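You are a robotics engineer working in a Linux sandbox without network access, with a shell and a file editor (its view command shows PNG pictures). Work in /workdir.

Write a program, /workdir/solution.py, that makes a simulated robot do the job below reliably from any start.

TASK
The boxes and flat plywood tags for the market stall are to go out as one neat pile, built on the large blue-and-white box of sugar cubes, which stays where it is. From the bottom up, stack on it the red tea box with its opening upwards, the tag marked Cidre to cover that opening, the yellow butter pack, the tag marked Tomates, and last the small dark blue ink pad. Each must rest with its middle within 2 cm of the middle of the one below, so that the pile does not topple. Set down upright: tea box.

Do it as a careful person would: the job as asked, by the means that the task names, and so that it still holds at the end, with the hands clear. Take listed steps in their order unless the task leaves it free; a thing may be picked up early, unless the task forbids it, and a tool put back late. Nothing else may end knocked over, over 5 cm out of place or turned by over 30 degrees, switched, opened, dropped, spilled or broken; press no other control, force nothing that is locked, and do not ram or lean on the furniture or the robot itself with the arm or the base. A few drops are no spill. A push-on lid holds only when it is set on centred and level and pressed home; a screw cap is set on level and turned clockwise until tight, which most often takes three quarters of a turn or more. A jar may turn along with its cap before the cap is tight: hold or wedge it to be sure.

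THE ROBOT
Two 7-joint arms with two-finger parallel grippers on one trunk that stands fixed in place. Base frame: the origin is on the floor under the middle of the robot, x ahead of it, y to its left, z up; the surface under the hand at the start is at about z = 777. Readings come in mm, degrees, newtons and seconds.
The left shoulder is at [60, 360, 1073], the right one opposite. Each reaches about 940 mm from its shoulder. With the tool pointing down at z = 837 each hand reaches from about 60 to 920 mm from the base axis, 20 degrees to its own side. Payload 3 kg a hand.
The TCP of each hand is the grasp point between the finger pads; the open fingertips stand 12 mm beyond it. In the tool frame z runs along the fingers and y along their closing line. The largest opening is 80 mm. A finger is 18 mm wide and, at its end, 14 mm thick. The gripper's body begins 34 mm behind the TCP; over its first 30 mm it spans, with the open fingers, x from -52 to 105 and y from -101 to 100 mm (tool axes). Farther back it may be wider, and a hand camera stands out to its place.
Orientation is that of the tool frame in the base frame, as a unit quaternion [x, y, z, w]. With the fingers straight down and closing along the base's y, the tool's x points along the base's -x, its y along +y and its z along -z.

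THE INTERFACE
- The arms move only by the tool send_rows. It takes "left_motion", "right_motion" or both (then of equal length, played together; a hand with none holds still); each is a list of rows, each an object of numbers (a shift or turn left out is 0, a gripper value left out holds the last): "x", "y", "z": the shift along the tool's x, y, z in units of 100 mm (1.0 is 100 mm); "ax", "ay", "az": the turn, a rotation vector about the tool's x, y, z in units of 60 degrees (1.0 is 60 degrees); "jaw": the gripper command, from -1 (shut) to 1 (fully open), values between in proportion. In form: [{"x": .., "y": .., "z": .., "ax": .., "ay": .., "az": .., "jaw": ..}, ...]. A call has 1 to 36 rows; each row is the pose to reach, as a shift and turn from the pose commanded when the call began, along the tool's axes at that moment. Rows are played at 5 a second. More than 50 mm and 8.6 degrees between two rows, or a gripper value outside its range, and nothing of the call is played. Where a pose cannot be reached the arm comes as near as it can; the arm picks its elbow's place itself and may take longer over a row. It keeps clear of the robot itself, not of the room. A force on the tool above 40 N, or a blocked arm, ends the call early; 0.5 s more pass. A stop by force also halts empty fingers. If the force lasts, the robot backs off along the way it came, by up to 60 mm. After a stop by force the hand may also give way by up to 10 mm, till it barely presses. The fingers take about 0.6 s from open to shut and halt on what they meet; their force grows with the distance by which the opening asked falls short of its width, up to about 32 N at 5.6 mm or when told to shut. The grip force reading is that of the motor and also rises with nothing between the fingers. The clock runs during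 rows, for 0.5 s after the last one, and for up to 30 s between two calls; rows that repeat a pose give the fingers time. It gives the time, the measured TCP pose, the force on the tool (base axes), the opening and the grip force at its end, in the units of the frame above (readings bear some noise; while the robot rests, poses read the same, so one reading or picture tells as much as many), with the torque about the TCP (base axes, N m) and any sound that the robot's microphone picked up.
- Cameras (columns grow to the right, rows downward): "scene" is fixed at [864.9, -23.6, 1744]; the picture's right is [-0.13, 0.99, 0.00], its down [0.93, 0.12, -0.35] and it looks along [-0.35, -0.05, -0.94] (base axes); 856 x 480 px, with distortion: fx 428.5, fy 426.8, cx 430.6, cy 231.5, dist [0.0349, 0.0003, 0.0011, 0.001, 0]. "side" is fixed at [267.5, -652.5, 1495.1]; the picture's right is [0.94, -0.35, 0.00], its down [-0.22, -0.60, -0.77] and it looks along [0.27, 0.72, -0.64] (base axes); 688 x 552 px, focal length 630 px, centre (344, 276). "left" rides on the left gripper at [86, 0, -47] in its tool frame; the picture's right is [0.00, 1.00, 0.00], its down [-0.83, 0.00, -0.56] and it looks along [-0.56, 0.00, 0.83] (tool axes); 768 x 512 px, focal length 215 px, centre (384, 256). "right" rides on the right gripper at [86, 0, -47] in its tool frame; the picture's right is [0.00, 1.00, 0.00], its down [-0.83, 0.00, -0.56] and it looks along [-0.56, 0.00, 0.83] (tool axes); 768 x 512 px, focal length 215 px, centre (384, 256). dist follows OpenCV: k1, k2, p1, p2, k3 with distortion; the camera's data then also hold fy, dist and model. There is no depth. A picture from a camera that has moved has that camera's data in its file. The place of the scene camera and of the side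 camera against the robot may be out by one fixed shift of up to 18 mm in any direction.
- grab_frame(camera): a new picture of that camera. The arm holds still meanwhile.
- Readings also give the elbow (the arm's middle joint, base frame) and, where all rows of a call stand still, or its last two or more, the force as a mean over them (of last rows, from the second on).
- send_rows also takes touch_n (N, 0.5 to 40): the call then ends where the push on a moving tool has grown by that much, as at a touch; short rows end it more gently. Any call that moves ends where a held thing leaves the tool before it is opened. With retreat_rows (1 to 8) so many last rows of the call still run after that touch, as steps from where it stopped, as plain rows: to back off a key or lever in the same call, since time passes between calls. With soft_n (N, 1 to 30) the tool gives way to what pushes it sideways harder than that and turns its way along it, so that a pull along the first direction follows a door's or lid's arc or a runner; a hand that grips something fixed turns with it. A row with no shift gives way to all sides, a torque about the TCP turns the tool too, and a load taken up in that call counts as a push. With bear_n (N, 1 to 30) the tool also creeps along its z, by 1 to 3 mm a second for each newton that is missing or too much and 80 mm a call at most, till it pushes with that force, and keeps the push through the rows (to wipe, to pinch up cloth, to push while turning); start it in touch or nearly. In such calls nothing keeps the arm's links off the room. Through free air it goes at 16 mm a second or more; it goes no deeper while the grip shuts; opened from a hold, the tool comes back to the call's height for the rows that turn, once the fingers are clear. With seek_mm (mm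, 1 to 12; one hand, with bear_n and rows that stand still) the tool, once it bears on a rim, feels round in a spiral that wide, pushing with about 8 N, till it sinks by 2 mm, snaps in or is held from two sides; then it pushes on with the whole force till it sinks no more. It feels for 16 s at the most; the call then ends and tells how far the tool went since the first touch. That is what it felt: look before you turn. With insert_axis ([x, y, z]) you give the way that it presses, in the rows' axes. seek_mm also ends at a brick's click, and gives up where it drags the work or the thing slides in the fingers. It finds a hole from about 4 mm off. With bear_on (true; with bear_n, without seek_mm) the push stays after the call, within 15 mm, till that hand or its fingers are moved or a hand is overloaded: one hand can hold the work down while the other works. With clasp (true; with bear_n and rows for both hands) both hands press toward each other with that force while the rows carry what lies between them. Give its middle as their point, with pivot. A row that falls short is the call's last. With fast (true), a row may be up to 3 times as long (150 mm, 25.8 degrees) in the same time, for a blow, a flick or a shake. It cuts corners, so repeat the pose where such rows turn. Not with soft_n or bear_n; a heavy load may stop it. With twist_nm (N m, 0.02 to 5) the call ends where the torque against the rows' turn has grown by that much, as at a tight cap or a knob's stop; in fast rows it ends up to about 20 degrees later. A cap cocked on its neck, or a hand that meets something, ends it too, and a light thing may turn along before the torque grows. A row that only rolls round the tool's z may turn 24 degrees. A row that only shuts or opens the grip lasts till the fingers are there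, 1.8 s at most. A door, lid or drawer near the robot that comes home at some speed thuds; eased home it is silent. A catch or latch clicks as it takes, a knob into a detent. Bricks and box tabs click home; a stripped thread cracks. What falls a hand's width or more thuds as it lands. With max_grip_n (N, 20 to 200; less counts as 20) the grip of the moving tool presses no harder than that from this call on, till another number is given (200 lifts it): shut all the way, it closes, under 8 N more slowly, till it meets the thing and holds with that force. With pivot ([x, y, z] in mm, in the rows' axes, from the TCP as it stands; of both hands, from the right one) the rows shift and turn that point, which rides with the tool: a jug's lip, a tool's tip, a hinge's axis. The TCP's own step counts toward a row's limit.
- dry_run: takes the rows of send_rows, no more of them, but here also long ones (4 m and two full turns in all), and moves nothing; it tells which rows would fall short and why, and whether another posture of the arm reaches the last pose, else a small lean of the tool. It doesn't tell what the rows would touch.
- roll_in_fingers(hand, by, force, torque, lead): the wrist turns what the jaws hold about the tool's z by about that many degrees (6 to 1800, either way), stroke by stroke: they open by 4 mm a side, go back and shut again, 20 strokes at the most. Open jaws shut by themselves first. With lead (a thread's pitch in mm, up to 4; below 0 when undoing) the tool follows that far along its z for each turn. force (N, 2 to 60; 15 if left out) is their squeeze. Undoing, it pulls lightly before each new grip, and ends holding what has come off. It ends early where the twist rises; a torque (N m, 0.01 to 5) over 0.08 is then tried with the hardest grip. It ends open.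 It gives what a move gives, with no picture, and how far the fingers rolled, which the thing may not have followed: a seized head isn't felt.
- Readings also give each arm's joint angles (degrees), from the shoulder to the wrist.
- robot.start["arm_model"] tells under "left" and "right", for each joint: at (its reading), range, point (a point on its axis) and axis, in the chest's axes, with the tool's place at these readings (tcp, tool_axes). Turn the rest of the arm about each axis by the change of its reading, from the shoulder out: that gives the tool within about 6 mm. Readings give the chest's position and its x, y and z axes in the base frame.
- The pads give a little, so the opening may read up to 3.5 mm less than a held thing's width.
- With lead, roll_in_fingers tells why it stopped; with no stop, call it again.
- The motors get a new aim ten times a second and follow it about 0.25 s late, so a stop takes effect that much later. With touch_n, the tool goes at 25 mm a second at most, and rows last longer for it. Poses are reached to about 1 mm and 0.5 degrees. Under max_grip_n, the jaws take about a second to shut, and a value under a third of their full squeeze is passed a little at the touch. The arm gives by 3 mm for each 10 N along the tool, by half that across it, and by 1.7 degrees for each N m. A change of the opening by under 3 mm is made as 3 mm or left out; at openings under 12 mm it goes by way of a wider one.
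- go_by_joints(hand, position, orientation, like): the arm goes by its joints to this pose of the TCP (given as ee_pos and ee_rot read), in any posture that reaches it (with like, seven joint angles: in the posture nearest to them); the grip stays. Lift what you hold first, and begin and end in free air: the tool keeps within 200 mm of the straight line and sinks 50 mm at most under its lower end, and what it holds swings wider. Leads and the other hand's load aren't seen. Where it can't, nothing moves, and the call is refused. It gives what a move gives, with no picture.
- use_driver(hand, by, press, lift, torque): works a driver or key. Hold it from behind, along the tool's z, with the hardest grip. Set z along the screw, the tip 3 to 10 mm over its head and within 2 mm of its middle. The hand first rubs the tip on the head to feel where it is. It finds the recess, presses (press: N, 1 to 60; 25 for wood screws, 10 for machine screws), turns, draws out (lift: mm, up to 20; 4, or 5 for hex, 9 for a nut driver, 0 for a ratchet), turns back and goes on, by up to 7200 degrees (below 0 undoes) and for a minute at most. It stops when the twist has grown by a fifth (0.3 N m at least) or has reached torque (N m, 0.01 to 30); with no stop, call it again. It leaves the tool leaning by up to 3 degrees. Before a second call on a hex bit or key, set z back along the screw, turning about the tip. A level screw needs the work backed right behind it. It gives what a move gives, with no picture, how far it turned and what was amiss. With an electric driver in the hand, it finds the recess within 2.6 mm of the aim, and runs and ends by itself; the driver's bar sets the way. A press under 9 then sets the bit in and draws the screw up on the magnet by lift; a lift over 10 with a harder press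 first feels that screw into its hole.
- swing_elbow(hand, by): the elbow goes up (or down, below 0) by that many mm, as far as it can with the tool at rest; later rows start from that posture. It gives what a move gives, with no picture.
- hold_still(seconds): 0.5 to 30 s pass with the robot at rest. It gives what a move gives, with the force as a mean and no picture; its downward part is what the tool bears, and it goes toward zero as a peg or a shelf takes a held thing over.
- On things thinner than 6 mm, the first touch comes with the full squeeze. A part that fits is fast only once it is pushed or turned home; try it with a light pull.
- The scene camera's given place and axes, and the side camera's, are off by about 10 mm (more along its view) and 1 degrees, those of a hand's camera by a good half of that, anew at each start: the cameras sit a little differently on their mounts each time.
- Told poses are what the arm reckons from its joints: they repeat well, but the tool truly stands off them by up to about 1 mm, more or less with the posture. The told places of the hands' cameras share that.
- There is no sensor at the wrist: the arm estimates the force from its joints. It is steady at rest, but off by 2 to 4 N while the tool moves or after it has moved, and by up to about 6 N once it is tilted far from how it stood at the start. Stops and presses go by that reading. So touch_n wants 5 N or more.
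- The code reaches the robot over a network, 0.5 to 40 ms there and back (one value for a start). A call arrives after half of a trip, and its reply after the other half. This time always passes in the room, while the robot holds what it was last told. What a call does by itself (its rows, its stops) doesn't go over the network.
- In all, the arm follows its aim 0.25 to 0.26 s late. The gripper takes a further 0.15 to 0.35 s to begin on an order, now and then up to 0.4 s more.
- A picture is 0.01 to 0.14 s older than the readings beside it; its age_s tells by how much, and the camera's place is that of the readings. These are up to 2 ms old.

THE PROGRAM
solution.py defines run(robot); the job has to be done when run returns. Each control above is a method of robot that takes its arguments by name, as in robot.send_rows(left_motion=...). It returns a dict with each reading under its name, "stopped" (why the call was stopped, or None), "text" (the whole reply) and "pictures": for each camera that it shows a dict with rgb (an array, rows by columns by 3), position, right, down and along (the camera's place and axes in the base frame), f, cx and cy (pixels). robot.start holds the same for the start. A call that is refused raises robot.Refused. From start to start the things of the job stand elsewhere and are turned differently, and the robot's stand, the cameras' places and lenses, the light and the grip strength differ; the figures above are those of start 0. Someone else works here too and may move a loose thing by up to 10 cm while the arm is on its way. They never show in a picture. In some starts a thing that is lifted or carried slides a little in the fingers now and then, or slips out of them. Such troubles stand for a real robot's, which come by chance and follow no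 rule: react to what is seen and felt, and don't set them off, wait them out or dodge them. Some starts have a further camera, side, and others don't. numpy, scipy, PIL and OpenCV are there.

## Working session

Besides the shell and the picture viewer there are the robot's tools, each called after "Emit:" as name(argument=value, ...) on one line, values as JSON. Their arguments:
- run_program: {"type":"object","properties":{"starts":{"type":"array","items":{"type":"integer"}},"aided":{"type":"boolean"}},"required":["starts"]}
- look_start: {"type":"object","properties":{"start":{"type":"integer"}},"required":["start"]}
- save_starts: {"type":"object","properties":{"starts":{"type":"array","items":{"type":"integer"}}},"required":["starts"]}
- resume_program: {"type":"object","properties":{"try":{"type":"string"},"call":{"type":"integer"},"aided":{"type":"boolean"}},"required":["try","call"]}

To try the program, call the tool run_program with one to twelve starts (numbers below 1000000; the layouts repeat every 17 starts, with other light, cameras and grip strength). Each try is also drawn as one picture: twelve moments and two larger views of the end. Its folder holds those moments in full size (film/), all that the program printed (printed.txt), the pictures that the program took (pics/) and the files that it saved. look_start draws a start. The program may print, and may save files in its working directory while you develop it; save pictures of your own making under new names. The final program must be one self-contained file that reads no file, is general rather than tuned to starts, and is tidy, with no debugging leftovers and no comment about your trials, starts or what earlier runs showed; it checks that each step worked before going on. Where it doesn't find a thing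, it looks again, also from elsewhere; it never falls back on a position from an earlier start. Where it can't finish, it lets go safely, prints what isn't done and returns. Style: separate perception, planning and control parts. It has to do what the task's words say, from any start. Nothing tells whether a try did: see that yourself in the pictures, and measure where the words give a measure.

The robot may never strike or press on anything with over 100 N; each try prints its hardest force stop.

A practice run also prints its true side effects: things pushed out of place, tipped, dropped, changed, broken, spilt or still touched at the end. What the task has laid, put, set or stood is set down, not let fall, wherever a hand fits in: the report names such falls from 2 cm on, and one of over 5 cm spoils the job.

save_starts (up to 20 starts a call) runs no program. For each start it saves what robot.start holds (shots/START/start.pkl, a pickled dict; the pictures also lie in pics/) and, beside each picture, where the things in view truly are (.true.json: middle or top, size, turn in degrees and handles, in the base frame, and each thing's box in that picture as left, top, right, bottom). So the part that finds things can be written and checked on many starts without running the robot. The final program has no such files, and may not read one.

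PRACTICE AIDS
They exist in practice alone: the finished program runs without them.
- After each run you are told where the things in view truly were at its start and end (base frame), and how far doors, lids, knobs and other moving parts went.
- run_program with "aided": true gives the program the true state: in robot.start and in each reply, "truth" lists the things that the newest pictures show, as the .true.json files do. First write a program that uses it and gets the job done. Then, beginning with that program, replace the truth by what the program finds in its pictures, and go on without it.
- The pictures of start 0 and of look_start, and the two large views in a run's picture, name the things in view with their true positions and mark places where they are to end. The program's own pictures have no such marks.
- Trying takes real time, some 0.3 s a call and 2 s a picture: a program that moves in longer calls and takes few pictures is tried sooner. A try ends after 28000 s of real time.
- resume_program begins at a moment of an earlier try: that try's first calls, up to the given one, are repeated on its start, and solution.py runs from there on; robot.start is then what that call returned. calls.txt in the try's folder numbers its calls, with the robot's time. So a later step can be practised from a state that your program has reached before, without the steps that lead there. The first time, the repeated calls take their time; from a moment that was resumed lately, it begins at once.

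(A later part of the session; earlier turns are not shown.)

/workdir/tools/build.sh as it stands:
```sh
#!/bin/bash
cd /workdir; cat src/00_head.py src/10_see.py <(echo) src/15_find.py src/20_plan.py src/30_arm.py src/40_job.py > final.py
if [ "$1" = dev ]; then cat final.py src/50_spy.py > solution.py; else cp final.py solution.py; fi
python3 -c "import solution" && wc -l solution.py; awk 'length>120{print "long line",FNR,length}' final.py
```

```bash
cd /workdir && cat src/20_plan.py
```

```text
# ---------------------------------------------------------------------------
# Planning
# ---------------------------------------------------------------------------

FULL_OPENING = 80.0
TIP_BEYOND, FINGER_HALF_WIDTH, FINGER_THICKNESS = 12.5, 9.0, 14.0
WRIST_BEHIND, WRIST_ASIDE = 207.0, 88.0
WRIST_NEAREST, WRIST_FARTHEST = 212.0, 708.0
OUTWARD = {"left": 1.0, "right": -1.0}
BODY = slice(3, None)
HOVER = 65.0
LEAST_CLEARANCE = 2.5
PUSH_RUN_UP = 5.0
NEAT_OFFSET, GREATEST_OFFSET = 11.0, 19.0
ASKEW, STEEP = 5.0, 60.0
REMOVAL_COST, PUSH_COST, MISHAP_COST, RELAY_COST, BLOCKED_COST = 1.3, 2.0, 3.0, 6.0, 20.0

# The tool's position (ahead, leftward, upward), yaw and lean for looking at a place.
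LOOKOUTS = (((-30, 0, 290), 0, 0), ((0, 60, 230), -65, 0), ((50, 0, 200), 0, -22),
            ((0, -60, 230), 65, 0), ((0, 0, 190), 0, 14))

# The tool's turn from the direction of a push, its opening and its cost.
PUSHING_HANDS = ((0, 24, 0.0), (180, 24, 0.0), (0, 0, 0.5), (180, 0, 0.5), (90, 0, 1.0), (270, 0, 1.0))


def hand_parts(opening):
    """Boxes (low and high corner, tool frame) that hold the half of a hand with y > 0."""
    gap = opening / 2
    return (
        ((-FINGER_HALF_WIDTH, gap, -8), (FINGER_HALF_WIDTH, gap + FINGER_THICKNESS, TIP_BEYOND)),
        ((-10, gap, -16), (10, gap + 20, -8)),
        ((-11, gap, -36), (11, gap + 26, -16)),
        ((-23, -101, -60), (23, 101, -34)),
        ((-33, -104, -140), (33, 104, -60)),
        ((-55, -90, -230), (55, 90, -100)),
        ((-53, -18, -100), (107, 18, -42)),
    )


def clearance(pose, opening, points, parts=slice(None)):
    """How far a hand at this pose stays from the points, up to 15 mm."""
    local = localise(pose, points)
    local[:, 1] = np.abs(local[:, 1])
    room = 15.0
    for low, high in hand_parts(opening)[parts]:
        close = local[(local[:, 2] < high[2] + room) & (local[:, 1] < high[1] + room)]
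        room = box_distance(close, low, high).min(initial=room)
    return room


def hand_surface(parts=slice(None), spacing=20):
    """Points all over the open hand, in its tool frame."""
    half = np.vstack([Box(make_pose(np.add(low, high) / 2), np.subtract(high, low)).surface(spacing)
                      for low, high in hand_parts(FULL_OPENING)[parts]])
    return np.vstack([half, half * (1, -1, 1)])


def tip_depth(lean):
    """How far the lowest point of the fingers lies under the TCP."""
    lean = np.radians(lean)
    return TIP_BEYOND * np.cos(lean) + FINGER_HALF_WIDTH * abs(np.sin(lean))


@dataclass(frozen=True)
class Reach:
    """Where one arm can bring its tool, judged by the place of its wrist."""

    side: str
    shoulder: np.ndarray
    roll_range: tuple

    def _wrist_offsets(self, poses):
        """From the shoulder to the wrist, and the direction from there to the tool's axis."""
        axis = poses[..., :3, 2]
        arm = poses[..., :3, 3] - WRIST_BEHIND * axis - self.shoulder
        aside = unit(arm - (arm * axis).sum(-1, keepdims=True) * axis)
        return arm - WRIST_ASIDE * aside, aside

    def wrist(self, poses):
        """The wrist's distance from the shoulder and the last joint's angle."""
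        arm, aside = self._wrist_offsets(poses)
        roll = np.arctan2(-(aside * poses[..., :3, 1]).sum(-1), -(aside * poses[..., :3, 0]).sum(-1))
        middle = np.mean(self.roll_range)
        return np.linalg.norm(arm, axis=-1), middle + wrap(OUTWARD[self.side] * np.degrees(roll) - middle)

    def wrist_underside(self, pose):
        """Points of a level plate that the wrist's housings stay above."""
        plate = grid_points(np.arange(-120, 121, 40), np.arange(-120, 121, 40), (-60,))
        return self.shoulder + self._wrist_offsets(pose)[0] + plate[np.hypot(*plate.T[:2]) < 130]

    def cost(self, poses):
        """0 for an easy pose, more for a strained one, infinite out of reach."""
        span, roll = self.wrist(poses)
        from_other_shoulder = np.linalg.norm(self._wrist_offsets(poses)[0] + self.shoulder * (0, 2, 0), axis=-1)
        strain = (np.maximum(span - 660, 0) / 40 + np.maximum(290 - span, 0) / 50
                  + np.maximum(310 - from_other_shoulder, 0) / 50)
        allowed = ((span > WRIST_NEAREST) & (span < WRIST_FARTHEST)
                   & (roll > self.roll_range[0] + 12) & (roll < self.roll_range[1] - 12))
        return np.where(allowed, strain ** 2 + (roll / 150) ** 4, np.inf)

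    def work_cost(self, poses):
        """The cost of coming down on poses from above."""
        return np.maximum.reduce([self.cost(raised(poses, rise)) for rise in (0, HOVER, 110)])

    def bearing(self, position):
        return np.degrees(np.arctan2(*(position[:2] - self.shoulder[:2])[::-1]))

    def at_bearing(self, bearing, radius, height):
        return transform(level_pose((*self.shoulder[:2], 0), bearing), np.array([radius, 0, height]))

    def unwound_yaw(self, pose):
        """The tool's yaw, counted so that the last joint can turn between any two."""
        middle = self.bearing(pose[:3, 3]) + OUTWARD[self.side] * np.mean(self.roll_range)
        return middle + wrap(tool_angles(pose)[0] - middle)

    def within(self, pose, margin=0.0):
        """The pose, moved toward or away from the shoulder until it is in reach."""
        outward = unit(pose[:2, 3] - self.shoulder[:2])
        for _ in range(6):
            span = self.wrist(pose)[0]
            wanted = np.clip(span, WRIST_NEAREST + margin, WRIST_FARTHEST - margin)
            pose = shifted(pose, outward * (wanted - span))
        return pose

    def sweep(self, start, goal):
        """Poses from start to goal that stay in reach and turn the way the wrist allows."""
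        ends = np.array([[*pose[:3, 3], self.unwound_yaw(pose), tool_angles(pose)[1]] for pose in (start, goal)])
        count = int(max(pose_gap(start, goal)[0] / 25, np.ptp(ends[:, 3]) / 15)) + 2
        between = [tool_pose(row[:3], *row[3:]) for row in np.linspace(*ends, count)[1:-1]]
        return [start, *map(self.within, between), goal]


@dataclass(frozen=True)
class Move:
    """One hand, going from the tool pose start to end, carries or pushes a thing to the pose goal."""

    name: str
    side: str
    start: np.ndarray
    end: np.ndarray
    goal: np.ndarray
    opening: float
    cost: float
    pushing: bool = False

    def course(self, reach, now):
        """A few poses that outline the hand's whole way from where it is now."""
        over_start, over_end = raised(self.start, HOVER), raised(self.end, HOVER)
        return [*reach.sweep(now, over_start)[::-4][::-1], self.start,
                *reach.sweep(over_start, over_end)[::-3][::-1], self.end]


def cheapest(moves, count=None):
    return sorted((move for move in moves if np.isfinite(move.cost)), key=lambda move: move.cost)[:count]


def is_thin(box):
    return box.size[2] < 6


def is_squat(box):
    """Whether a push slides a thing rather than tips it."""
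    return box.size[2] < 0.75 * box.size[1]


def opening_for(box):
    return min(FULL_OPENING, box.size[1] + 14)


@functools.cache
def grips(length, width, height):
    """Tool poses, in a thing's own frame, to pinch it across and to let it go, and their costs.

    At the limit of its reach the hand may come in askew, so that the fingers turn the
    thing, or lean farther to set a tag down than it can to pick it up.
    """
    box = Box(np.eye(4), np.array([length, width, height]))
    leans, most_lean, easy_lean, easy_share, tip_heights = range(-48, 49, 8), 48, 20.0, 0.22, (3.5, 7.0)
    if is_thin(box):
        leans, most_lean, easy_lean, tip_heights = (-28, -20, -12, -6, 0, 6, 12, 20, 28), 12, 7.0, (0.5,)
    elif height > 36:
        easy_share, tip_heights = 0.15, (max(height - 36, 5), height - 28, height - 20)
    body, rows = hand_surface(BODY, 300), []
    for yaw, share, lean, tip in itertools.product((0, 180), np.linspace(-0.32, 0.32, 9), leans, tip_heights):
        for skew in (0, 14, -14) if abs(lean) > 30 and width < 69 else (0,):
            pick, release = (tool_pose((share * length, 0, tip + tip_depth(angle) - height / 2), yaw + skew, angle)
                             for angle in (np.clip(lean, -most_lean, most_lean), lean))
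            over_ground = transform(pick, body)[:, 2].min() + height / 2
            if over_ground > 8 and clearance(release, FULL_OPENING, box.points, BODY) > 4:
                cost = (share / easy_share) ** 2 + (lean / easy_lean) ** 2 + (skew / 7) ** 2
                rows.append((pick, release, cost + 0.3 * tip_heights.index(tip)))
    return [np.array(column) for column in zip(*rows)]


def mishap_cost(scene, poses):
    """The cost of tool poses by how often a move that began there has failed."""
    return sum(MISHAP_COST * (np.linalg.norm(poses[..., :2, 3] - place, axis=-1) < 6) for place in scene.mishaps)


def crowding_cost(pick, opening, obstacles):
    """The cost of a tool pose by how near the open hand comes to other things."""
    room = clearance(pick, opening, obstacles)
    return (max(10 - room, 0) / 4) ** 2 if room > LEAST_CLEARANCE else np.inf


def wrist_is_clear(reach, poses, obstacles):
    for plate in map(reach.wrist_underside, poses):
        high = obstacles[obstacles[:, 2] > plate[0, 2]]
        if (np.linalg.norm(high[:, None, :2] - plate[:, :2], axis=-1) < 20).any():
            return False
    return True


def plan_transfers(scene, name, goals, reaches, count=1, prepared=False):
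    """The best ways to carry a thing to one of the (pose, cost) goals, the best first.

    With prepared, it is taken that other moves can first free the thing or bring it within reach.
    """
    box = scene.things[name]
    if not goals or box.size[1] > FULL_OPENING - 3 or scene.is_burdened(name):
        return []
    picks, releases, grip_costs = grips(*box.size)
    picks, places = box.levelled().pose @ picks, np.array([goal @ releases for goal, _ in goals])
    costs = np.array([np.minimum(reach.work_cost(picks), RELAY_COST if prepared else np.inf) + reach.work_cost(places)
                      + np.abs(reach.wrist(picks)[1] - reach.wrist(places)[1]) / 400 for reach in reaches])
    costs += grip_costs + mishap_cost(scene, picks) + np.array([[cost] for _, cost in goals])
    obstacles = np.empty((0, 3)) if prepared else scene.obstacles(name)
    near = obstacles[np.linalg.norm(obstacles[:, :2] - box.centre[:2], axis=1) < 220]
    near = near[near[:, 2] > box.bottom + 2]
    opening, moves = opening_for(box), []
    for grip in np.argsort(costs.min(axis=(0, 1))):
        limit = moves[-1].cost if len(moves) == count else np.inf
        if costs[..., grip].min() >= limit:
            break
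        for reach, by_goal in zip(reaches, costs[..., grip] + crowding_cost(picks[grip], opening, near)):
            index = by_goal.argmin()
            if by_goal[index] < limit:
                goal, place = goals[index][0], places[index, grip]
                room = clearance(place, opening, obstacles[obstacles[:, 2] > box.at(goal).bottom + 2])
                if room > LEAST_CLEARANCE and wrist_is_clear(reach, (picks[grip], place), obstacles):
                    moves.append(Move(name, reach.side, picks[grip], place, goal, opening, by_goal[index]))
        moves = cheapest(moves, count)
    return moves


def pose_on(below, box, yaw):
    return level_pose((*below.centre[:2], below.top + box.size[2] / 2), yaw)


def stacking_goals(scene, name, reaches):
    """(pose, cost) for each way that a thing may lie on the pile."""
    box, below = scene.things[name], scene.things[BELOW[name]]
    if name == CIDRE:
        return [(pose_on(below, box, below.yaw + turn), 0.0) for turn in (0, 180)]
    goals = []
    for turn in range(0, 180, 15):
        cost = 0.0 if turn == 0 else 4.0 + abs(wrap(turn, 180)) / 30
        if name == TEA:
            cost += upper_layers_cost(scene, box.at(pose_on(below, box, below.yaw + turn)), reaches)
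        goals += [(pose_on(below, box, below.yaw + turn + end), cost) for end in (0, 180)]
    return goals


def upper_layers_cost(scene, below, reaches):
    """How hard it is to line up the rest of the pile with a tea box that stands so."""
    total = 0.0
    for name in filter(scene.has, PILE[2:]):
        box = scene.things[name]
        goals = [(pose_on(below, box, below.yaw + end), 0.0) for end in (0, 180)]
        moves = plan_transfers(scene, name, goals, reaches, prepared=True)
        total += min([move.cost for move in moves] + [BLOCKED_COST])
        below = box.at(goals[0][0])
    return total


def footprint_room(box, obstacles):
    """How far the obstacles stay from a thing, as seen from above."""
    half = box.size[:2] / 2
    return box_distance(localise(box.pose, obstacles)[:, :2], -half, half).min(initial=99.0)


def is_safe_place(scene, position, margin):
    """Whether a position is that far from the counter's edges, and a hand's width from a wall behind it."""
    return scene.depth(position) >= margin and scene.depth(position[:2] + 110 * unit(position[:2])) > 0


def pushers(box, heading):
    """(tool pose, opening, cost) for each way to stand at the back of a thing that is to go toward heading."""
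    frame = level_pose((*box.centre[:2], box.bottom), heading)
    slant, asides = wrap(heading - box.yaw, 90), [0.0]
    if box.tilt > ASKEW:
        corners = localise(frame, box.corners)
        foot = np.clip(corners[corners[:, 2] < 5, 1].mean(), -16, 16)
        asides = [foot / 2, foot + 4 * np.sign(foot)]
    facing, tip = heading - slant * (abs(slant) < 20), 0.8 if is_thin(box) else 5.0
    for aside, (turn, opening, cost), lean in itertools.product(asides, PUSHING_HANDS, range(-48, 25, 12)):
        pose = tool_pose(transform(frame, np.array([0, aside, tip + tip_depth(lean)])), facing + turn, lean)
        yield shifted(pose, -TIP_BEYOND * pose[:2, 2]), opening, cost + (slant / 25) ** 2 + (lean / 30) ** 2


def behind(box, pose, opening, way):
    """A tool pose, drawn back against a way until the hand has a short run-up to a thing."""
    back = next(back for back in range(20, 300, 10) if clearance(shifted(pose, -back * way), opening, box.points) > 12)
    for _ in range(3):
        back -= clearance(shifted(pose, -back * way), opening, box.points) - PUSH_RUN_UP
    return shifted(pose, -back * way)


def free_lengths(scene, box, way, obstacles):
    """How far a thing may slide along a way, coming no nearer to other things or to the counter's edge."""
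    level = box.levelled()
    least_room, least_depth = min(footprint_room(level, obstacles) - 2, 3), min(scene.depth(box.centre) - 2, 30)
    for length in range(20, 141, 20):
        moved = level.at(shifted(level.pose, length * way))
        if footprint_room(moved, obstacles) < least_room:
            return
        if is_safe_place(scene, moved.centre, least_depth):
            yield length


def pushes_toward(scene, name, heading, reaches, obstacles):
    """For each arm and length, the best way to push a thing toward heading without touching anything else."""
    box, way = scene.things[name], level_pose((0, 0, 0), heading)[:2, 0]
    lengths = list(free_lengths(scene, box, way, obstacles))
    best = {}
    for pose, opening, hand_cost in sorted(pushers(box, heading), key=lambda hand: hand[2]) if lengths else ():
        start = behind(box, pose, opening, way)
        for length in range(0, lengths[-1] + 1, 20):
            end = shifted(start, (length + PUSH_RUN_UP + 1) * way) if length else start
            if clearance(end, opening, obstacles) < 3.5:
                break
            for reach in reaches if length in lengths else ():
                cost = PUSH_COST + hand_cost + length / 80 + mishap_cost(scene, start)
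                limit = best[reach.side, length].cost if (reach.side, length) in best else np.inf
                if cost < limit and (cost := cost + reach.work_cost(np.array([start, end])).max()) < limit:
                    if wrist_is_clear(reach, (start, end), obstacles):
                        goal = shifted(box.pose, length * way)
                        best[reach.side, length] = Move(name, reach.side, start, end, goal, opening, cost, True)
    return best.values()


def pushes(scene, name, reaches):
    """Ways to push a thing along the counter."""
    box, near = scene.things[name], scene.obstacles(name)
    near = near[(np.linalg.norm(near[:, :2] - box.centre[:2], axis=1) < 330) & (near[:, 2] > box.bottom + 2)]
    for heading in box.yaw + np.arange(0, 360, 15):
        yield from pushes_toward(scene, name, heading, reaches, near)


def removals(scene, name, pile, reaches):
    """Ways to carry a thing to a place on the counter where it is easy to take later."""
    box = scene.things[name]
    if not plan_transfers(scene, name, [(box.pose, 0.0)], reaches):
        return
    now, later = scene.obstacles(name), outlook(scene, name, pile).obstacles(name)
    middle_grip = tool_pose((0, 0, TIP_BEYOND - box.size[2] / 2), 0)
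    goals = []
    for shift in grid_points(*[np.arange(-400, 401, 25)] * 2):
        goal = box.at(level_pose((*box.centre[:2] + shift, scene.floor + box.size[2] / 2), box.yaw))
        if is_safe_place(scene, goal.centre, 45) and (room := footprint_room(goal, now)) > 10:
            cost = goal.offset_from(box) / 300 + (max(40 - room, 0) / 25) ** 2
            goals.append((goal.pose, cost + crowding_cost(goal.pose @ middle_grip, FULL_OPENING, later)))
    goals.sort(key=lambda goal: goal[1])
    for first, last in itertools.pairwise((0, 1, 3, 6, 10, 16, 25, 40, 70, 140)):
        for reach in reaches:
            for move in plan_transfers(scene, name, goals[first:last], [reach]):
                yield replace(move, cost=REMOVAL_COST + move.cost / 2)


def confinement(scene, name, reaches):
    """A cost that falls as a thing gets clear of the others and nearer to an arm."""
    box = scene.things[name].levelled()
    distance = min(np.linalg.norm(box.centre[:2] - reach.shoulder[:2]) for reach in reaches)
    return max(50 - footprint_room(box, scene.obstacles(name)), 0) / 2 + max(distance - 700, 0) / 2


def outcome(scene, move):
    return scene.with_thing(move.name, scene.things[move.name].at(move.goal))


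def plan_levelling(scene, name, pile, reaches):
    """Moves that bring a leaning thing to lie flat, face up if they can; the best first."""
    box, moves = scene.things[name], []
    for move in pushes(scene, name, reaches):
        way = move.goal[:3, 3] - box.centre
        face_down, too_short = 1 + unit(way) @ box.pose[:3, 2], max(60 - np.linalg.norm(way), 0) / 40
        moves.append(replace(move, cost=move.cost + face_down + too_short
                             + confinement(outcome(scene, move), name, reaches) / 4))
    if abs(box.pose[2, 1]) < 0.4:
        for move in removals(scene.with_thing(name, box.levelled()), name, pile, reaches):
            flat = raised(move.goal, scene.floor - box.at(move.goal).bottom)
            moves.append(replace(move, goal=flat, cost=move.cost + 6 * (box.tilt > STEEP)))
    return cheapest(moves, 16)


def outlook(scene, name, pile):
    """The scene when a thing's turn comes; pile holds the poses planned for it and the others."""
    for earlier in itertools.takewhile(lambda other: other != name, pile):
        scene = scene.with_thing(earlier, scene.things[earlier].at(pile[earlier]))
    return scene


def stacking_cost(scene, name, pile, reaches):
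    goals = [(pile[name] @ level_pose((0, 0, 0), turn), 0.0) for turn in (0, 180)]
    later = outlook(scene, name, pile)
    moves = plan_transfers(later, name, goals, reaches)
    return min(moves[0].cost, BLOCKED_COST) if moves else BLOCKED_COST + confinement(later, name, reaches)


def plan_pile(scene, names, reaches):
    """The pose that each of these things is to have on the pile."""
    pile = {}
    for name in names:
        goals = stacking_goals(scene, name, reaches)
        moves = plan_transfers(scene, name, goals, reaches, prepared=True)
        pile[name] = moves[0].goal if moves else goals[0][0]
        scene = scene.with_thing(name, scene.things[name].at(pile[name]))
    return pile


def plan_clearing(scene, pile, reaches):
    """Moves on the counter that are worth making to free the things still to stack."""
    names = list(pile)
    costs = {name: stacking_cost(scene, name, pile, reaches) for name in names}
    for hard in sorted((name for name in names if costs[name] > REMOVAL_COST + 1), key=costs.get, reverse=True):
        movers = [name for name in names if scene.things[name].offset_from(scene.things[hard]) < 130]
        moves = [move for name in movers for move in removals(scene, name, pile, reaches)]
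        moves += [move for name in movers if is_squat(scene.things[name]) for move in pushes(scene, name, reaches)]
        best = {}
        for move in cheapest(moves):
            limit = best[move.side].cost if move.side in best else costs[hard]
            after, cost = outcome(scene, move), move.cost
            for name in sorted(names, key=lambda name: name != hard):
                if cost < limit:
                    cost += max(stacking_cost(after, name, pile, reaches) - costs[name] * (name != hard), 0)
            if cost < limit:
                best[move.side] = replace(move, cost=cost)
        yield from cheapest(best.values())


def is_stacked(scene, name, tolerance):
    """Whether a thing lies level on the middle of the one that belongs under it."""
    if not (scene.has(name) and scene.has(BELOW[name])):
        return False
    box, below = scene.things[name], scene.things[BELOW[name]]
    covers = name != CIDRE or abs(wrap(box.yaw - below.yaw, 180)) < tolerance
    return covers and box.tilt < ASKEW and abs(box.bottom - below.top) < 12 and box.offset_from(below) < tolerance


def unstacked(scene, tolerance=NEAT_OFFSET):
    """The things that are not yet in their places, from the bottom up."""
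    def in_place(name):
        buried = scene.has(name) and scene.is_burdened(name)
        return is_stacked(scene, name, GREATEST_OFFSET if buried else tolerance)

    return list(itertools.dropwhile(in_place, PILE[1:]))


def plan_next(scene, reaches):
    """Moves that bring the pile on, the best first."""
    names = list(itertools.takewhile(scene.has, unstacked(scene)))
    if not names or not scene.has(SUGAR):
        return
    pile = plan_pile(scene, names, reaches)
    for name in names:
        if scene.things[name].tilt > ASKEW:
            yield from plan_levelling(scene, name, pile, reaches)
    if scene.things[names[0]].tilt <= ASKEW:
        yield from plan_clearing(scene, pile, reaches)
        yield from plan_transfers(scene, names[0], stacking_goals(scene, names[0], reaches), reaches, 16)


def headroom(load):
    """How far a carried thing is kept above others; a tall one may slide down in the fingers."""
    return 22 + min(load.size[2] / 2.5, 16)


def safe_heights(reach, poses, scene, load=None):
    """For each tool pose, the least height that keeps the hand and its load (tool frame) off everything."""
    grid, obstacles = Grid(reach.shoulder, 1200, 5.0), scene.obstacles()
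    tops = np.full((grid.count,) * 2, scene.floor + (80.0 if load is None else 5.0))
    np.maximum.at(tops, tuple(grid.cells(obstacles).T), obstacles[:, 2])
    tops = ndimage.maximum_filter(tops, 11)
    hand, heights = hand_surface(), []
    for pose in poses:
        points = np.vstack([transform(pose, hand), reach.wrist_underside(pose)]) - (0, 0, 20)
        if load is not None:
            points = np.vstack([points, transform(raised(pose, -headroom(load)), load.points)])
        heights.append(pose[2, 3] + (tops[tuple(grid.cells(points).T)] - points[:, 2]).max())
    return np.array(heights)


def plan_route(reach, start, goal, scene, load=None):
    """Waypoints up from start, over everything in the scene and down to goal."""
    sweep = np.array(reach.sweep(start, goal))
    heights = safe_heights(reach, sweep, scene, load)
    heights[[0, -1]] = np.maximum(heights[[0, -1]], (start[2, 3], goal[2, 3]))
    steps_apart = np.abs(np.subtract.outer(*[np.arange(len(sweep))] * 2))
    heights = (heights - 30 * np.maximum(steps_apart - 1, 0)).max(axis=1)
    heights = np.minimum(np.maximum.accumulate(heights), np.maximum.accumulate(heights[::-1])[::-1])
    return [*(reach.within(raised(pose, height - pose[2, 3])) for pose, height in zip(sweep, heights)), goal]


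def plan_lookouts(reach, place, scene, radii):
    """Tool poses, clear of the other arm's shoulder, from which the camera sees a place from several sides."""
    radius = np.clip(np.linalg.norm(place[:2] - reach.shoulder[:2]), *radii)
    for bearing in reach.bearing(place) + OUTWARD[reach.side] * np.arange(0, 45, 4):
        frame = level_pose(reach.at_bearing(bearing, radius, scene.floor), bearing)
        if np.linalg.norm(frame[:2, 3] - reach.shoulder[:2] * (1, -1)) > 430:
            break
    poses = [reach.within(frame @ tool_pose(position, yaw, lean), 20) for position, yaw, lean in LOOKOUTS]
    heights = safe_heights(reach, poses, scene) + 25
    return [reach.within(raised(pose, max(height - pose[2, 3], 0)), 10) for pose, height in zip(poses, heights)]


def plan_close_looks(scene):
    """The middles of the groups in which the things lie, from right to left."""
    places, middles = np.array([box.centre[:2] for box in scene.things.values()]), []
    while len(places):
        group = np.linalg.norm(places - places[places[:, 1].argmin()], axis=1) < 190
        middles.append((places[group].min(axis=0) + places[group].max(axis=0)) / 2)
        places = places[~group]
    return middles


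def plan_parking(reach, other, work):
    """A pose high up near an arm's own shoulder, clear of the other arm at its work places."""
    links = np.vstack([np.linspace(other.shoulder[:2], place[:2], 12) for place in work])
    for bearing in OUTWARD[reach.side] * np.arange(0, 76, 15):
        position = reach.at_bearing(bearing, 350, reach.shoulder[2] + 60)
        if np.linalg.norm(links - position[:2], axis=1).min() > 300:
            break
    return tool_pose(position, bearing)
```

```bash
cd /workdir && cat src/30_arm.py src/40_job.py src/50_spy.py
```

```text
# ---------------------------------------------------------------------------
# Control
# ---------------------------------------------------------------------------

MAX_ROWS, ROW_TURN = 36, 8.0
GENTLE_GRIP, FIRM_GRIP, GRIP_LIMIT, GRIP_PER_MM = 13.0, 19.0, 20, 2.4
TOUCH_GIVE = 1.3
MOST_MOVES = 40


def interpolate(start, waypoints, step):
    """Evenly paced poses along the waypoints, at most step and ROW_TURN apart."""
    poses = [start, *waypoints]
    gaps = np.array([pose_gap(a, b) for a, b in zip(poses, poses[1:])])
    marks = np.concatenate([[0], np.cumsum(np.max(gaps / (step, ROW_TURN), axis=1) + 1e-6)])
    stations = np.interp(np.linspace(0, marks[-1], int(marks[-1]) + 2)[1:-1], marks, range(len(poses)))
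    return [blend(poses[int(station)], poses[int(station) + 1], station % 1) for station in stations] + poses[-1:]


class Arm:
    """Moves one hand, and keeps its latest readings and what it holds (in the tool frame)."""

    def __init__(self, robot, side):
        self.robot, self.side = robot, side
        model = robot.start["arm_model"][side]
        shoulder = np.add(robot.start["chest position"], model["point"][0])
        self.reach = Reach(side, shoulder, tuple(model["range"][-1]))
        self._read(robot.start)
        self.aim, self.asked_opening, self.asked_force, self.load = self.pose, self.opening, 0.0, None
        self.camera = Camera(np.eye(4), np.ones(3))

    def view_in(self, reply):
        return View(reply["pictures"][self.side], self.camera, self.pose, self.opening)

    def look(self):
        return self.view_in(self.robot.grab_frame(camera=self.side))

    def remoteness(self, place):
        from_shoulder, from_hand = np.linalg.norm([self.reach.shoulder[:2], self.aim[:2, 3]] - place[:2], axis=1)
        return from_shoulder + from_hand / 3

    def _read(self, reply):
        self.pose = make_pose(reply[f"{self.side}_ee_pos"], Rotation.from_quat(reply[f"{self.side}_ee_rot"]))
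        self.opening, self.grip_force = reply[f"{self.side}_grip_width"], reply[f"{self.side}_grip_force"]

    def _row(self, pose):
        change = np.linalg.inv(self.aim) @ pose
        turn = Rotation.from_matrix(change[:3, :3]).as_rotvec(degrees=True)
        return dict(zip(("x", "y", "z", "ax", "ay", "az"), map(float, (*change[:3, 3] / 100, *turn / 60))))

    def _play(self, poses, opening=None, **options):
        """Send poses as rows; tells why the arm stopped early, or None."""
        jaw = {} if opening is None else {"jaw": float(2 * opening / FULL_OPENING - 1)}
        while poses:
            batch = list(itertools.takewhile(lambda pose: pose_gap(self.aim, pose)[1] < 170, poses[:MAX_ROWS]))
            rows = [{**self._row(pose), **jaw} for pose in batch]
            try:
                reply = self.robot.send_rows(**{f"{self.side}_motion": rows}, **options)
            except self.robot.Refused as refusal:
                raise Setback(str(refusal)) from refusal
            self._read(reply)
            distance, angle = pose_gap(self.pose, batch[-1])
            followed = not reply["stopped"] and distance < 1.5 and angle < 1
            self.aim = batch[-1] if followed else self.pose
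            if reply["stopped"]:
                return reply["stopped"]
            if distance > 6 or angle > 3:
                raise Setback(f"the {self.side} hand fell short by {distance:.0f} mm")
            poses = poses[len(batch):]
            if poses and not followed:
                poses = [batch[-1], *poses]
        return None

    def can_follow(self, waypoints):
        every = -(-len(waypoints) // MAX_ROWS)
        rows = [self._row(pose) for pose in waypoints[::-1][::every][::-1]]
        try:
            return "fall short" not in self.robot.dry_run(**{f"{self.side}_motion": rows})["text"]
        except self.robot.Refused:
            return False

    def move(self, waypoints, step=40.0, opening=None, **options):
        stop = self._play(interpolate(self.aim, waypoints, step), opening, **options)
        if stop:
            raise Setback(stop)

    def feel_toward(self, pose, step, force=5):
        """Go toward a pose until something is touched; tells whether it was."""
        stop = self._play(interpolate(self.aim, [pose], step), touch_n=force)
        if stop and self.load is not None and "as was asked" not in stop:
            raise Setback(stop)
        return stop is not None

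    def skim(self, gap):
        """From a touch of the counter, lift the fingertips just clear of it."""
        height = self.pose[2, 3] + gap
        for _ in range(6):
            error = height - self.pose[2, 3]
            if abs(error) < 0.45:
                return
            self._play([raised(self.aim, np.clip(error, -0.7, 0.7))])

    def rise(self, height, step=20.0):
        self.move([self.reach.within(raised(self.aim, height))], step)

    def set_opening(self, opening):
        self.asked_opening = min(opening, FULL_OPENING)
        self._play([self.aim] * 2, self.asked_opening, max_grip_n=GRIP_LIMIT)

    def grip(self, thing, force):
        """Close the fingers on a thing, which lines it up between them."""
        turn = level_pose((0, 0, 0), wrap(tool_angles(self.pose)[0] - thing.yaw, 180))
        held = np.linalg.inv(self.pose) @ shifted(turn @ shifted(thing.pose, -thing.centre), thing.centre)
        held[1, 3] = 0
        self.load, self.asked_force = thing.at(held), force
        self.set_opening(thing.levelled().size[1] - 2)
        self.squeeze()

    def squeeze(self):
        """Narrow the opening, step by step, until the fingers press the load as hard as asked, or as they can."""
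        while self.grip_force < self.asked_force - 1.5 and self.asked_opening > self.opening - 10:
            if self.asked_opening < self.load.size[1] - 20:
                raise Setback("there is nothing between the fingers")
            self.set_opening(self.asked_opening - min((self.asked_force - self.grip_force) / GRIP_PER_MM, 4.5))

    @property
    def held(self):
        return self.load.at(self.pose @ self.load.pose)

    def holds(self):
        self._read(self.robot.hold_still(seconds=1.0))
        return self.grip_force > 2

    def placing(self, pose, goal):
        """The tool pose, turned like this one, at which the load stands where the goal does."""
        held = self.load.at(pose @ self.load.pose)
        return shifted(pose, (*goal.centre[:2] - held.centre[:2], goal.bottom - held.bottom))

    def lower(self, pose):
        """Bring the load down until it rests; tells how far above this pose the tool then is."""
        self.move([raised(pose, max(self.aim[2, 3] - pose[2, 3], 10))], step=10)
        if self.feel_toward(raised(pose, 8), 4):
            self.rise(2)
        if not self.feel_toward(raised(pose, -16 - self.load.at(pose @ self.load.pose).tilt), 1.3):
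            raise Setback("there is nothing to set it down on")
        return self.pose[2, 3] - pose[2, 3]

    def withdraw(self):
        """Let go of the load, if there is one, and rise."""
        if self.load is not None:
            self.set_opening(max(opening_for(self.load), self.opening + 8))
            self.load = None
        self.rise(HOVER)


class Job:
    """Looks, picks a move, makes it and checks it, until the pile stands."""

    def __init__(self, robot):
        self.arms = {side: Arm(robot, side) for side in SIDES}
        self.reaches = [arm.reach for arm in self.arms.values()]
        self.middle = rough_middle([arm.view_in(robot.start) for arm in self.arms.values()])
        self.scene = unexplored(self.middle)
        self.last_seen, self.missed, self.clutter_map = {}, {}, None

    def run(self):
        self.survey()
        for _ in range(MOST_MOVES):
            if not unstacked(self.scene):
                return
            self.attempt(self.choose(self.scene) or self.way_out())

    def finish(self):
        for arm in self.arms.values():
            with contextlib.suppress(Setback):
                self.park(arm, [box.centre for box in self.scene.things.values()] + [self.middle])
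        for name in self.scene.missing:
            print(f"The {name} was not found.")
        left_over = unstacked(self.scene, GREATEST_OFFSET)
        print(f"Not stacked: {', '.join(left_over)}." if left_over else "The pile stands.")

    # Getting about

    def other(self, arm):
        return next(other for other in self.arms.values() if other is not arm)

    def travel(self, arm, goal, opening=None):
        route = plan_route(arm.reach, arm.aim, goal, self.scene, arm.load)
        arm.move(route, 40 if arm.load is None else 30, opening)

    def park(self, arm, work):
        pose = plan_parking(arm.reach, self.other(arm).reach, work)
        if pose_gap(pose, arm.aim)[0] > 10:
            self.travel(arm, pose)

    def make_room(self, arm, work):
        with contextlib.suppress(Setback):
            self.park(self.other(arm), [*work, arm.aim[:3, 3]])

    # Looking

    def look_around(self, arm, place, radii):
        poses = plan_lookouts(arm.reach, place, self.scene, radii)
        self.make_room(arm, [pose[:3, 3] for pose in poses])
        views = []
        for pose in poses:
            if arm.can_follow(arm.reach.sweep(arm.aim, pose)):
                with contextlib.suppress(Setback):
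                    self.travel(arm, pose, FULL_OPENING)
                views.append(arm.look())
        return views

    def places_to_search(self, first):
        yield first
        for name in self.scene.missing:
            if name in self.last_seen and np.linalg.norm(self.last_seen[name].centre[:2] - first[:2]) > 80:
                yield self.last_seen[name].centre
        ahead = unit(self.middle)
        yield from self.middle + 200 * np.array([ahead[::-1] * (-1, 1), ahead[::-1] * (1, -1), ahead])

    def survey(self):
        """Calibrate the cameras, and map the counter and all that is on it."""
        calibrated = []
        for place in self.places_to_search(self.middle):
            views = [view for arm in self.arms.values() for view in self.look_around(arm, place, (450, 620))]
            with contextlib.suppress(Setback):
                counter = map_counter(views, place)
                self.scene = add_missing(views, self.scene.extended(counter.outline) if calibrated else counter, {})
                calibrated += views
            if not self.scene.missing:
                break
        if not calibrated:
            raise Setback("the pictures show too little of the counter")
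        self.clutter_map = ClutterMap(self.scene)
        self.map_clutter(calibrated)
        for place in plan_close_looks(self.scene):
            self.look_again(place)

    def map_clutter(self, views):
        self.clutter_map.add(views, self.scene)
        self.scene = replace(self.scene, clutter=self.clutter_map.points())

    def look_again(self, place):
        """Bring the scene round a place up to date, and search on until nothing is missing."""
        self.last_seen.update(self.scene.things)
        for spot in self.places_to_search(place):
            views = []
            for arm in sorted(self.arms.values(), key=lambda arm: arm.remoteness(spot)):
                views += self.look_around(arm, spot, (340, 750))
                if len(views) > 2:
                    self.scene = bring_up_to_date(views, self.scene, spot, self.last_seen)
                    if not self.scene.missing:
                        self.map_clutter(views)
                        return

    def measure(self, view, name, weight):
        """Correct a thing's place by a clear, close view of it."""
        self.accept(name, recheck([view], self.scene, name), weight)

    def confirm(self, view, name, weight, *screens):
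        """Make sure that a thing is still in its place, by a view that may show just a part of it."""
        known = self.scene.things[name]
        clue = Clue(view, known, [*self.scene.without(name).things.values(), *screens])
        self.accept(name, sight([clue], known, RESTING), weight)

    def accept(self, name, sighting, weight):
        """Move a thing that share of the way to a sighting, which has to bear the scene out."""
        known = self.scene.things[name]
        if sighting.merit > FAIR and max(pose_gap(known.pose, sighting.thing.pose)) < 9:
            self.scene = self.scene.with_thing(name, known.at(blend(known.pose, sighting.thing.pose, weight)))
        # A thing that was missed at this place before has since been found there from several sides.
        elif name not in self.missed or self.missed[name].offset_from(known) > 5:
            self.missed[name] = known
            raise Setback(f"the {name} does not show where it should be")

    # Handling

    def choose(self, scene):
        """The best move in a scene that the arm can make, or None."""
        for move in plan_next(scene, self.reaches):
            arm = self.arms[move.side]
            self.make_room(arm, [move.start[:3, 3], move.end[:3, 3]])
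            if arm.can_follow(move.course(arm.reach, arm.aim)):
                return move
        return None

    def way_out(self):
        """A move found by a fresh look or, at last, by leaving it to the hand to feel whether tall clutter is there."""
        next_thing = self.scene.things.get(unstacked(self.scene)[0])
        self.look_again(self.middle if next_thing is None else next_thing.centre)
        low = self.scene.clutter[self.scene.clutter[:, 2] < self.scene.floor + 25]
        move = self.choose(self.scene) or self.choose(replace(self.scene, clutter=low))
        if move is None:
            raise Setback("no move is left that would bring the pile on")
        return move

    def attempt(self, move):
        arm = self.arms[move.side]
        self.last_seen.update(self.scene.things)
        try:
            self.reach_for(arm, move)
            if move.pushing:
                self.push(arm, move)
            else:
                self.carry(arm, move)
            self.measure(arm.look(), move.name, 0.6)
        except Setback as setback:
            print(f"Setback with the {move.name}: {setback}")
            self.scene = replace(self.scene, mishaps=(*self.scene.mishaps, move.start[:2, 3]))
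            place = arm.pose[:3, 3]
            with contextlib.suppress(Setback):
                arm.withdraw()
            self.look_again(place)

    def reach_for(self, arm, move):
        """Bring the hand down beside a thing, going by close views of it."""
        known = self.scene.things[move.name]
        self.travel(arm, raised(move.start, HOVER), move.opening)
        if abs(arm.opening - move.opening) > 3:
            arm.set_opening(move.opening)
        self.measure(arm.look(), move.name, 0.9)
        start = self.scene.things[move.name].levelled().pose @ np.linalg.inv(known.levelled().pose) @ move.start
        start[2, 3] = move.start[2, 3]
        arm.move([raised(start, HOVER - 15)])
        if arm.feel_toward(raised(start, 6 if is_thin(known) else 0), 5, force=7):
            raise Setback("the hand met something on its way down")
        if is_thin(known) and arm.feel_toward(raised(start, -6), 0.9):
            arm.skim(1.2 if move.pushing else 0.8)
        if not move.pushing:
            self.confirm(arm.look(), move.name, 0.0)

    def push(self, arm, move):
        thing, way = self.scene.things[move.name], (move.end - move.start)[:3, 3]
        blocked = arm.feel_toward(shifted(arm.aim, way), 5, force=8)
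        arm.move([raised(shifted(arm.aim, -3 * unit(way)), 3)])
        if blocked:
            raise Setback("the push met resistance")
        self.scene = self.scene.with_thing(move.name, thing.at(move.goal))
        arm.withdraw()
        arm.set_opening(FULL_OPENING)

    def carry(self, arm, move):
        """Grip a thing and set it down at the move's goal or, failing that, where it was."""
        thing, origin = self.scene.things[move.name], arm.aim
        may_swing = move.name == TEA and np.linalg.norm(origin[:2, 3] - thing.centre[:2]) > 27
        arm.grip(thing, FIRM_GRIP if may_swing else GENTLE_GRIP)
        self.scene = self.scene.without(move.name)
        goal = thing.at(move.goal)
        try:
            arm.rise(headroom(thing) + 5, step=15)
            self.watch_load(arm)
            self.travel(arm, raised(arm.placing(move.end, goal), headroom(thing)))
            view = self.watch_load(arm)
            if is_stacked(self.scene.with_thing(move.name, goal), move.name, NEAT_OFFSET):
                self.confirm(view, BELOW[move.name], 0.4, arm.held)
                goal = goal.at(pose_on(self.scene.things[BELOW[move.name]], goal, goal.yaw))
            early = arm.lower(arm.placing(arm.aim, goal))
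        except Setback:
            if arm.holds():
                self.put_back(arm, origin)
            raise
        resting = raised(level_pose(goal.centre, arm.held.yaw), np.clip(early + TOUCH_GIVE, 0, 2.5))
        self.scene = self.scene.with_thing(move.name, thing.at(resting))
        arm.withdraw()

    def watch_load(self, arm):
        """Feel and see whether the load has slid in the fingers; gives the view."""
        arm.squeeze()
        view = arm.look()
        arm.load = arm.load.at(np.linalg.inv(arm.pose) @ held_as_seen(view, arm.held, self.scene).pose)
        return view

    def put_back(self, arm, origin):
        with contextlib.suppress(Setback):
            self.travel(arm, raised(origin, headroom(arm.load)))
        with contextlib.suppress(Setback):
            arm.feel_toward(raised(arm.aim, origin[2, 3] - arm.aim[2, 3]), 3)


def run(robot):
    job = Job(robot)
    try:
        job.run()
    except Setback as setback:
        print(f"Stopping: {setback}.")
    job.finish()

# ---- development only ----
import pickle, time, inspect, traceback
LOG=[]; G={}
np.set_printoptions(suppress=True,linewidth=200)
def _tb(t):
    c=np.array(t['centre']); c[2]=np.mean(t['foot_top_z']); return Box(level_pose(c,t['yaw']),np.array(t['size']))
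def _cmp(name,b):
    T=[t for t in G['spy'].truth or [] if 'size' in t and (t['name']==name or ('tag' in t['name'] and name in TAGS))]
    s='at %s yaw %.0f tilt %.0f'%(b.centre.round(),b.yaw,b.tilt)
    if not T: return s+' (no truth)'
    t=min(T,key=lambda t:np.linalg.norm(_tb(t).centre-b.centre)); e=localise(_tb(t).pose,b.centre)
    return s+' err %s %.1f ttilt %s%s'%(e.round(1),wrap(b.yaw-t['yaw'],180),t['tilt'],' BIGERR' if np.linalg.norm(e)>8 else '')
def _sc(sc): return dict(things={n:(b.pose,b.size,LOOKS[n].index(b.look)) for n,b in sc.things.items()},outline=sc.outline,floor=sc.floor)
class Spy:
    def __init__(s,robot): s._r=robot; s.start=robot.start; s.Refused=robot.Refused; s.n=0; s.last=robot.start; s.truth=robot.start.get('truth'); s.at={}
    def __getattr__(s,k):
        f=getattr(s._r,k)
        def g(**kw):
            o=f(**kw); s.n+=1
            if 'time_s' in o and 'left_ee_pos' in o: s.last=o
            if k=='send_rows':
                side='left' if 'left_motion' in kw else 'right'
                print(f"   #{s.n} t={o['time_s']} {side[0]} n={len(kw[side+'_motion'])} {o[side+'_ee_pos']} F={o[side+'_wrist_force']} w={o[side+'_grip_width']} g={o[side+'_grip_force']}",(o['stopped'] or '')[:70],o.get('heard') or '')
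            if k=='dry_run' and 'every' not in o['text']: print('  dry',o['text'][:200])
            if k=='grab_frame':
                s.truth=o.get('truth'); job=G['job']
                note='/'.join(f.function for f in inspect.stack()[2:6] if f.function in vars(Job))
                for t in s.truth or []:
                    if t['name'] in PILE:
                        n=t['name']
                        if n in s.at and np.linalg.norm(np.subtract(t['centre'],s.at[n][0]))>4 and (n!=G.get('cur') and n!=s.at[n][1] or 'reach_for' in note): print('  !! MOVED',n,s.at[n][0],'->',t['centre'],note)
                        s.at[n]=(t['centre'],G.get('cur'))
                c=kw['camera']; p=dict(o['pictures'][c]); p['rgb']=cv2.imencode('.png',p['rgb'])[1]
                LOG.append(dict(n=s.n,cam=c,pic=p,truth=s.truth,note=f"{G.get('cur')}:{note}",scene=_sc(job.scene),cams={k:(a.camera.mount,a.camera.white) for k,a in job.arms.items()},read={a:b for a,b in s.last.items() if a not in('pictures','text','truth')}))
            return o
        return g
def _wrap(owner,name,after):
    f=owner[name] if isinstance(owner,dict) else getattr(owner,name)
    def g(*a,**k):
        t0=time.process_time(); r=f(*a,**k); after(r,time.process_time()-t0,*a); return r
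    owner.__setitem__(name,g) if isinstance(owner,dict) else setattr(owner,name,g)
def _name(b): return next(n for n in ([G['cur']] if G.get('cur') else [])+list(PILE) if b.look in LOOKS[n])
def _s(s): return 'sup %.2f ov %.2f merit %.2f'%(s.support,s.overlap,s.merit)
_wrap(globals(),'find',lambda r,t,v,*a:print('  FIND #%d'%G['spy'].n,_name(r.thing),len(v),'views',_s(r),_cmp(_name(r.thing),r.thing),r.thing.size.round(),'%.1fs'%t))
_wrap(globals(),'track',lambda r,t,v,g,f,*a:print('  TRACK #%d'%G['spy'].n,_name(r.thing),'held' if f is PINCHED else len(v),_s(r),'gap %.1f %.1f'%pose_gap(g.pose,r.thing.pose),_cmp(_name(r.thing),r.thing)))
_wrap(globals(),'lettering_aspect',lambda r,t,v,tag,sc:print('  LETTER',r,tag.centre.round()))
_wrap(globals(),'map_counter',lambda r,t,v,m:print('  COUNTER',len(v),'views',round(r.floor,1),[x['foot_top_z'][0] for x in G['spy'].truth or [] if x['name']==SUGAR],'%.1fs'%t))
_wrap(Job,'map_clutter',lambda r,t,job,v:print('  CLUTTER #%d'%G['spy'].n,len(job.scene.clutter),'%.1fs'%t))
_wrap(Arm,'lower',lambda r,t,a,p:print('  LOWER early %.1f'%(a.pose-p)[2,3]))
def _plan(m,t,job,_):
    if m is None: return print('NO PLAN')
    G['cur']=m.name; box=job.scene.things[m.name]
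    print('PLAN #%d'%G['spy'].n,m.name,'PUSH' if m.pushing else 'STACK' if is_stacked(job.scene.with_thing(m.name,box.at(m.goal)),m.name,5) else 'REMOVE',m.side,'cost %.1f'%m.cost,'grip',localise(box.pose,m.start[:3,3]).round(),np.round(tool_angles(m.start)),np.round(tool_angles(m.end)),'by',(m.goal-box.pose)[:3,3].round(),round(m.opening),'%.1fs'%t)
_wrap(Job,'choose',_plan)
_accept=Job.accept
def _acc(job,name,s,w):
    if w<.5: print('  CONFIRM',name,_s(s),'gap %.1f %.1f'%pose_gap(job.scene.things[name].pose,s.thing.pose),_cmp(name,s.thing))
    return _accept(job,name,s,w)
Job.accept=_acc
_wrap(Job,'__init__',lambda r,t,job,robot:G.update(job=job))
_run=run
def run(robot):
    G['spy']=Spy(robot)
    try: _run(G['spy'])
    except Exception: print('CRASH',traceback.format_exc())
    st=dict(robot.start); st['pictures']={c:{**p,'rgb':cv2.imencode('.png',p['rgb'])[1]} for c,p in st['pictures'].items()}
    st['clutter']=G['job'].scene.clutter; st['scene']=_sc(G['job'].scene)
    pickle.dump(st,open('start.pkl','wb'))
    for i in range(0,len(LOG),20): pickle.dump(LOG[i:i+20],open(f'log{i//20}.pkl','wb'))
    print('\n'*3+' '*2500)
```

```bash
cd /workdir && tools/build.sh dev && cat tools/ed.py && cat tools/keep.sh && df -h /workdir | tail -1 && du -sh runs data
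```

```text
1909 solution.py
H,S,F,P,A,J,SPY=['/workdir/src/'+n for n in('00_head.py','10_see.py','15_find.py','20_plan.py','30_arm.py','40_job.py','50_spy.py')]
def sub(f,a,b):
    s=open(f).read(); assert s.count(a)==1,(f,s.count(a),a); open(f,'w').write(s.replace(a,b))
def between(f,a,z,b):
    s=open(f).read(); assert s.count(a)==1,(f,s.count(a),a); i=s.index(a); j=s.index(z,i+1) if z else len(s); open(f,'w').write(s[:i]+b+s[j:])
#!/bin/bash
for d in /workdir/runs/*_start*; do n=$(basename $d); if [ -f $d/log0.pkl ] && [ ! -d /workdir/data/$n ]; then mkdir /workdir/data/$n; mv $d/*.pkl /workdir/data/$n/; fi; done
/dev/vda        252G  5.7G   76G   7% /
2.3G	runs
1.9G	data
```

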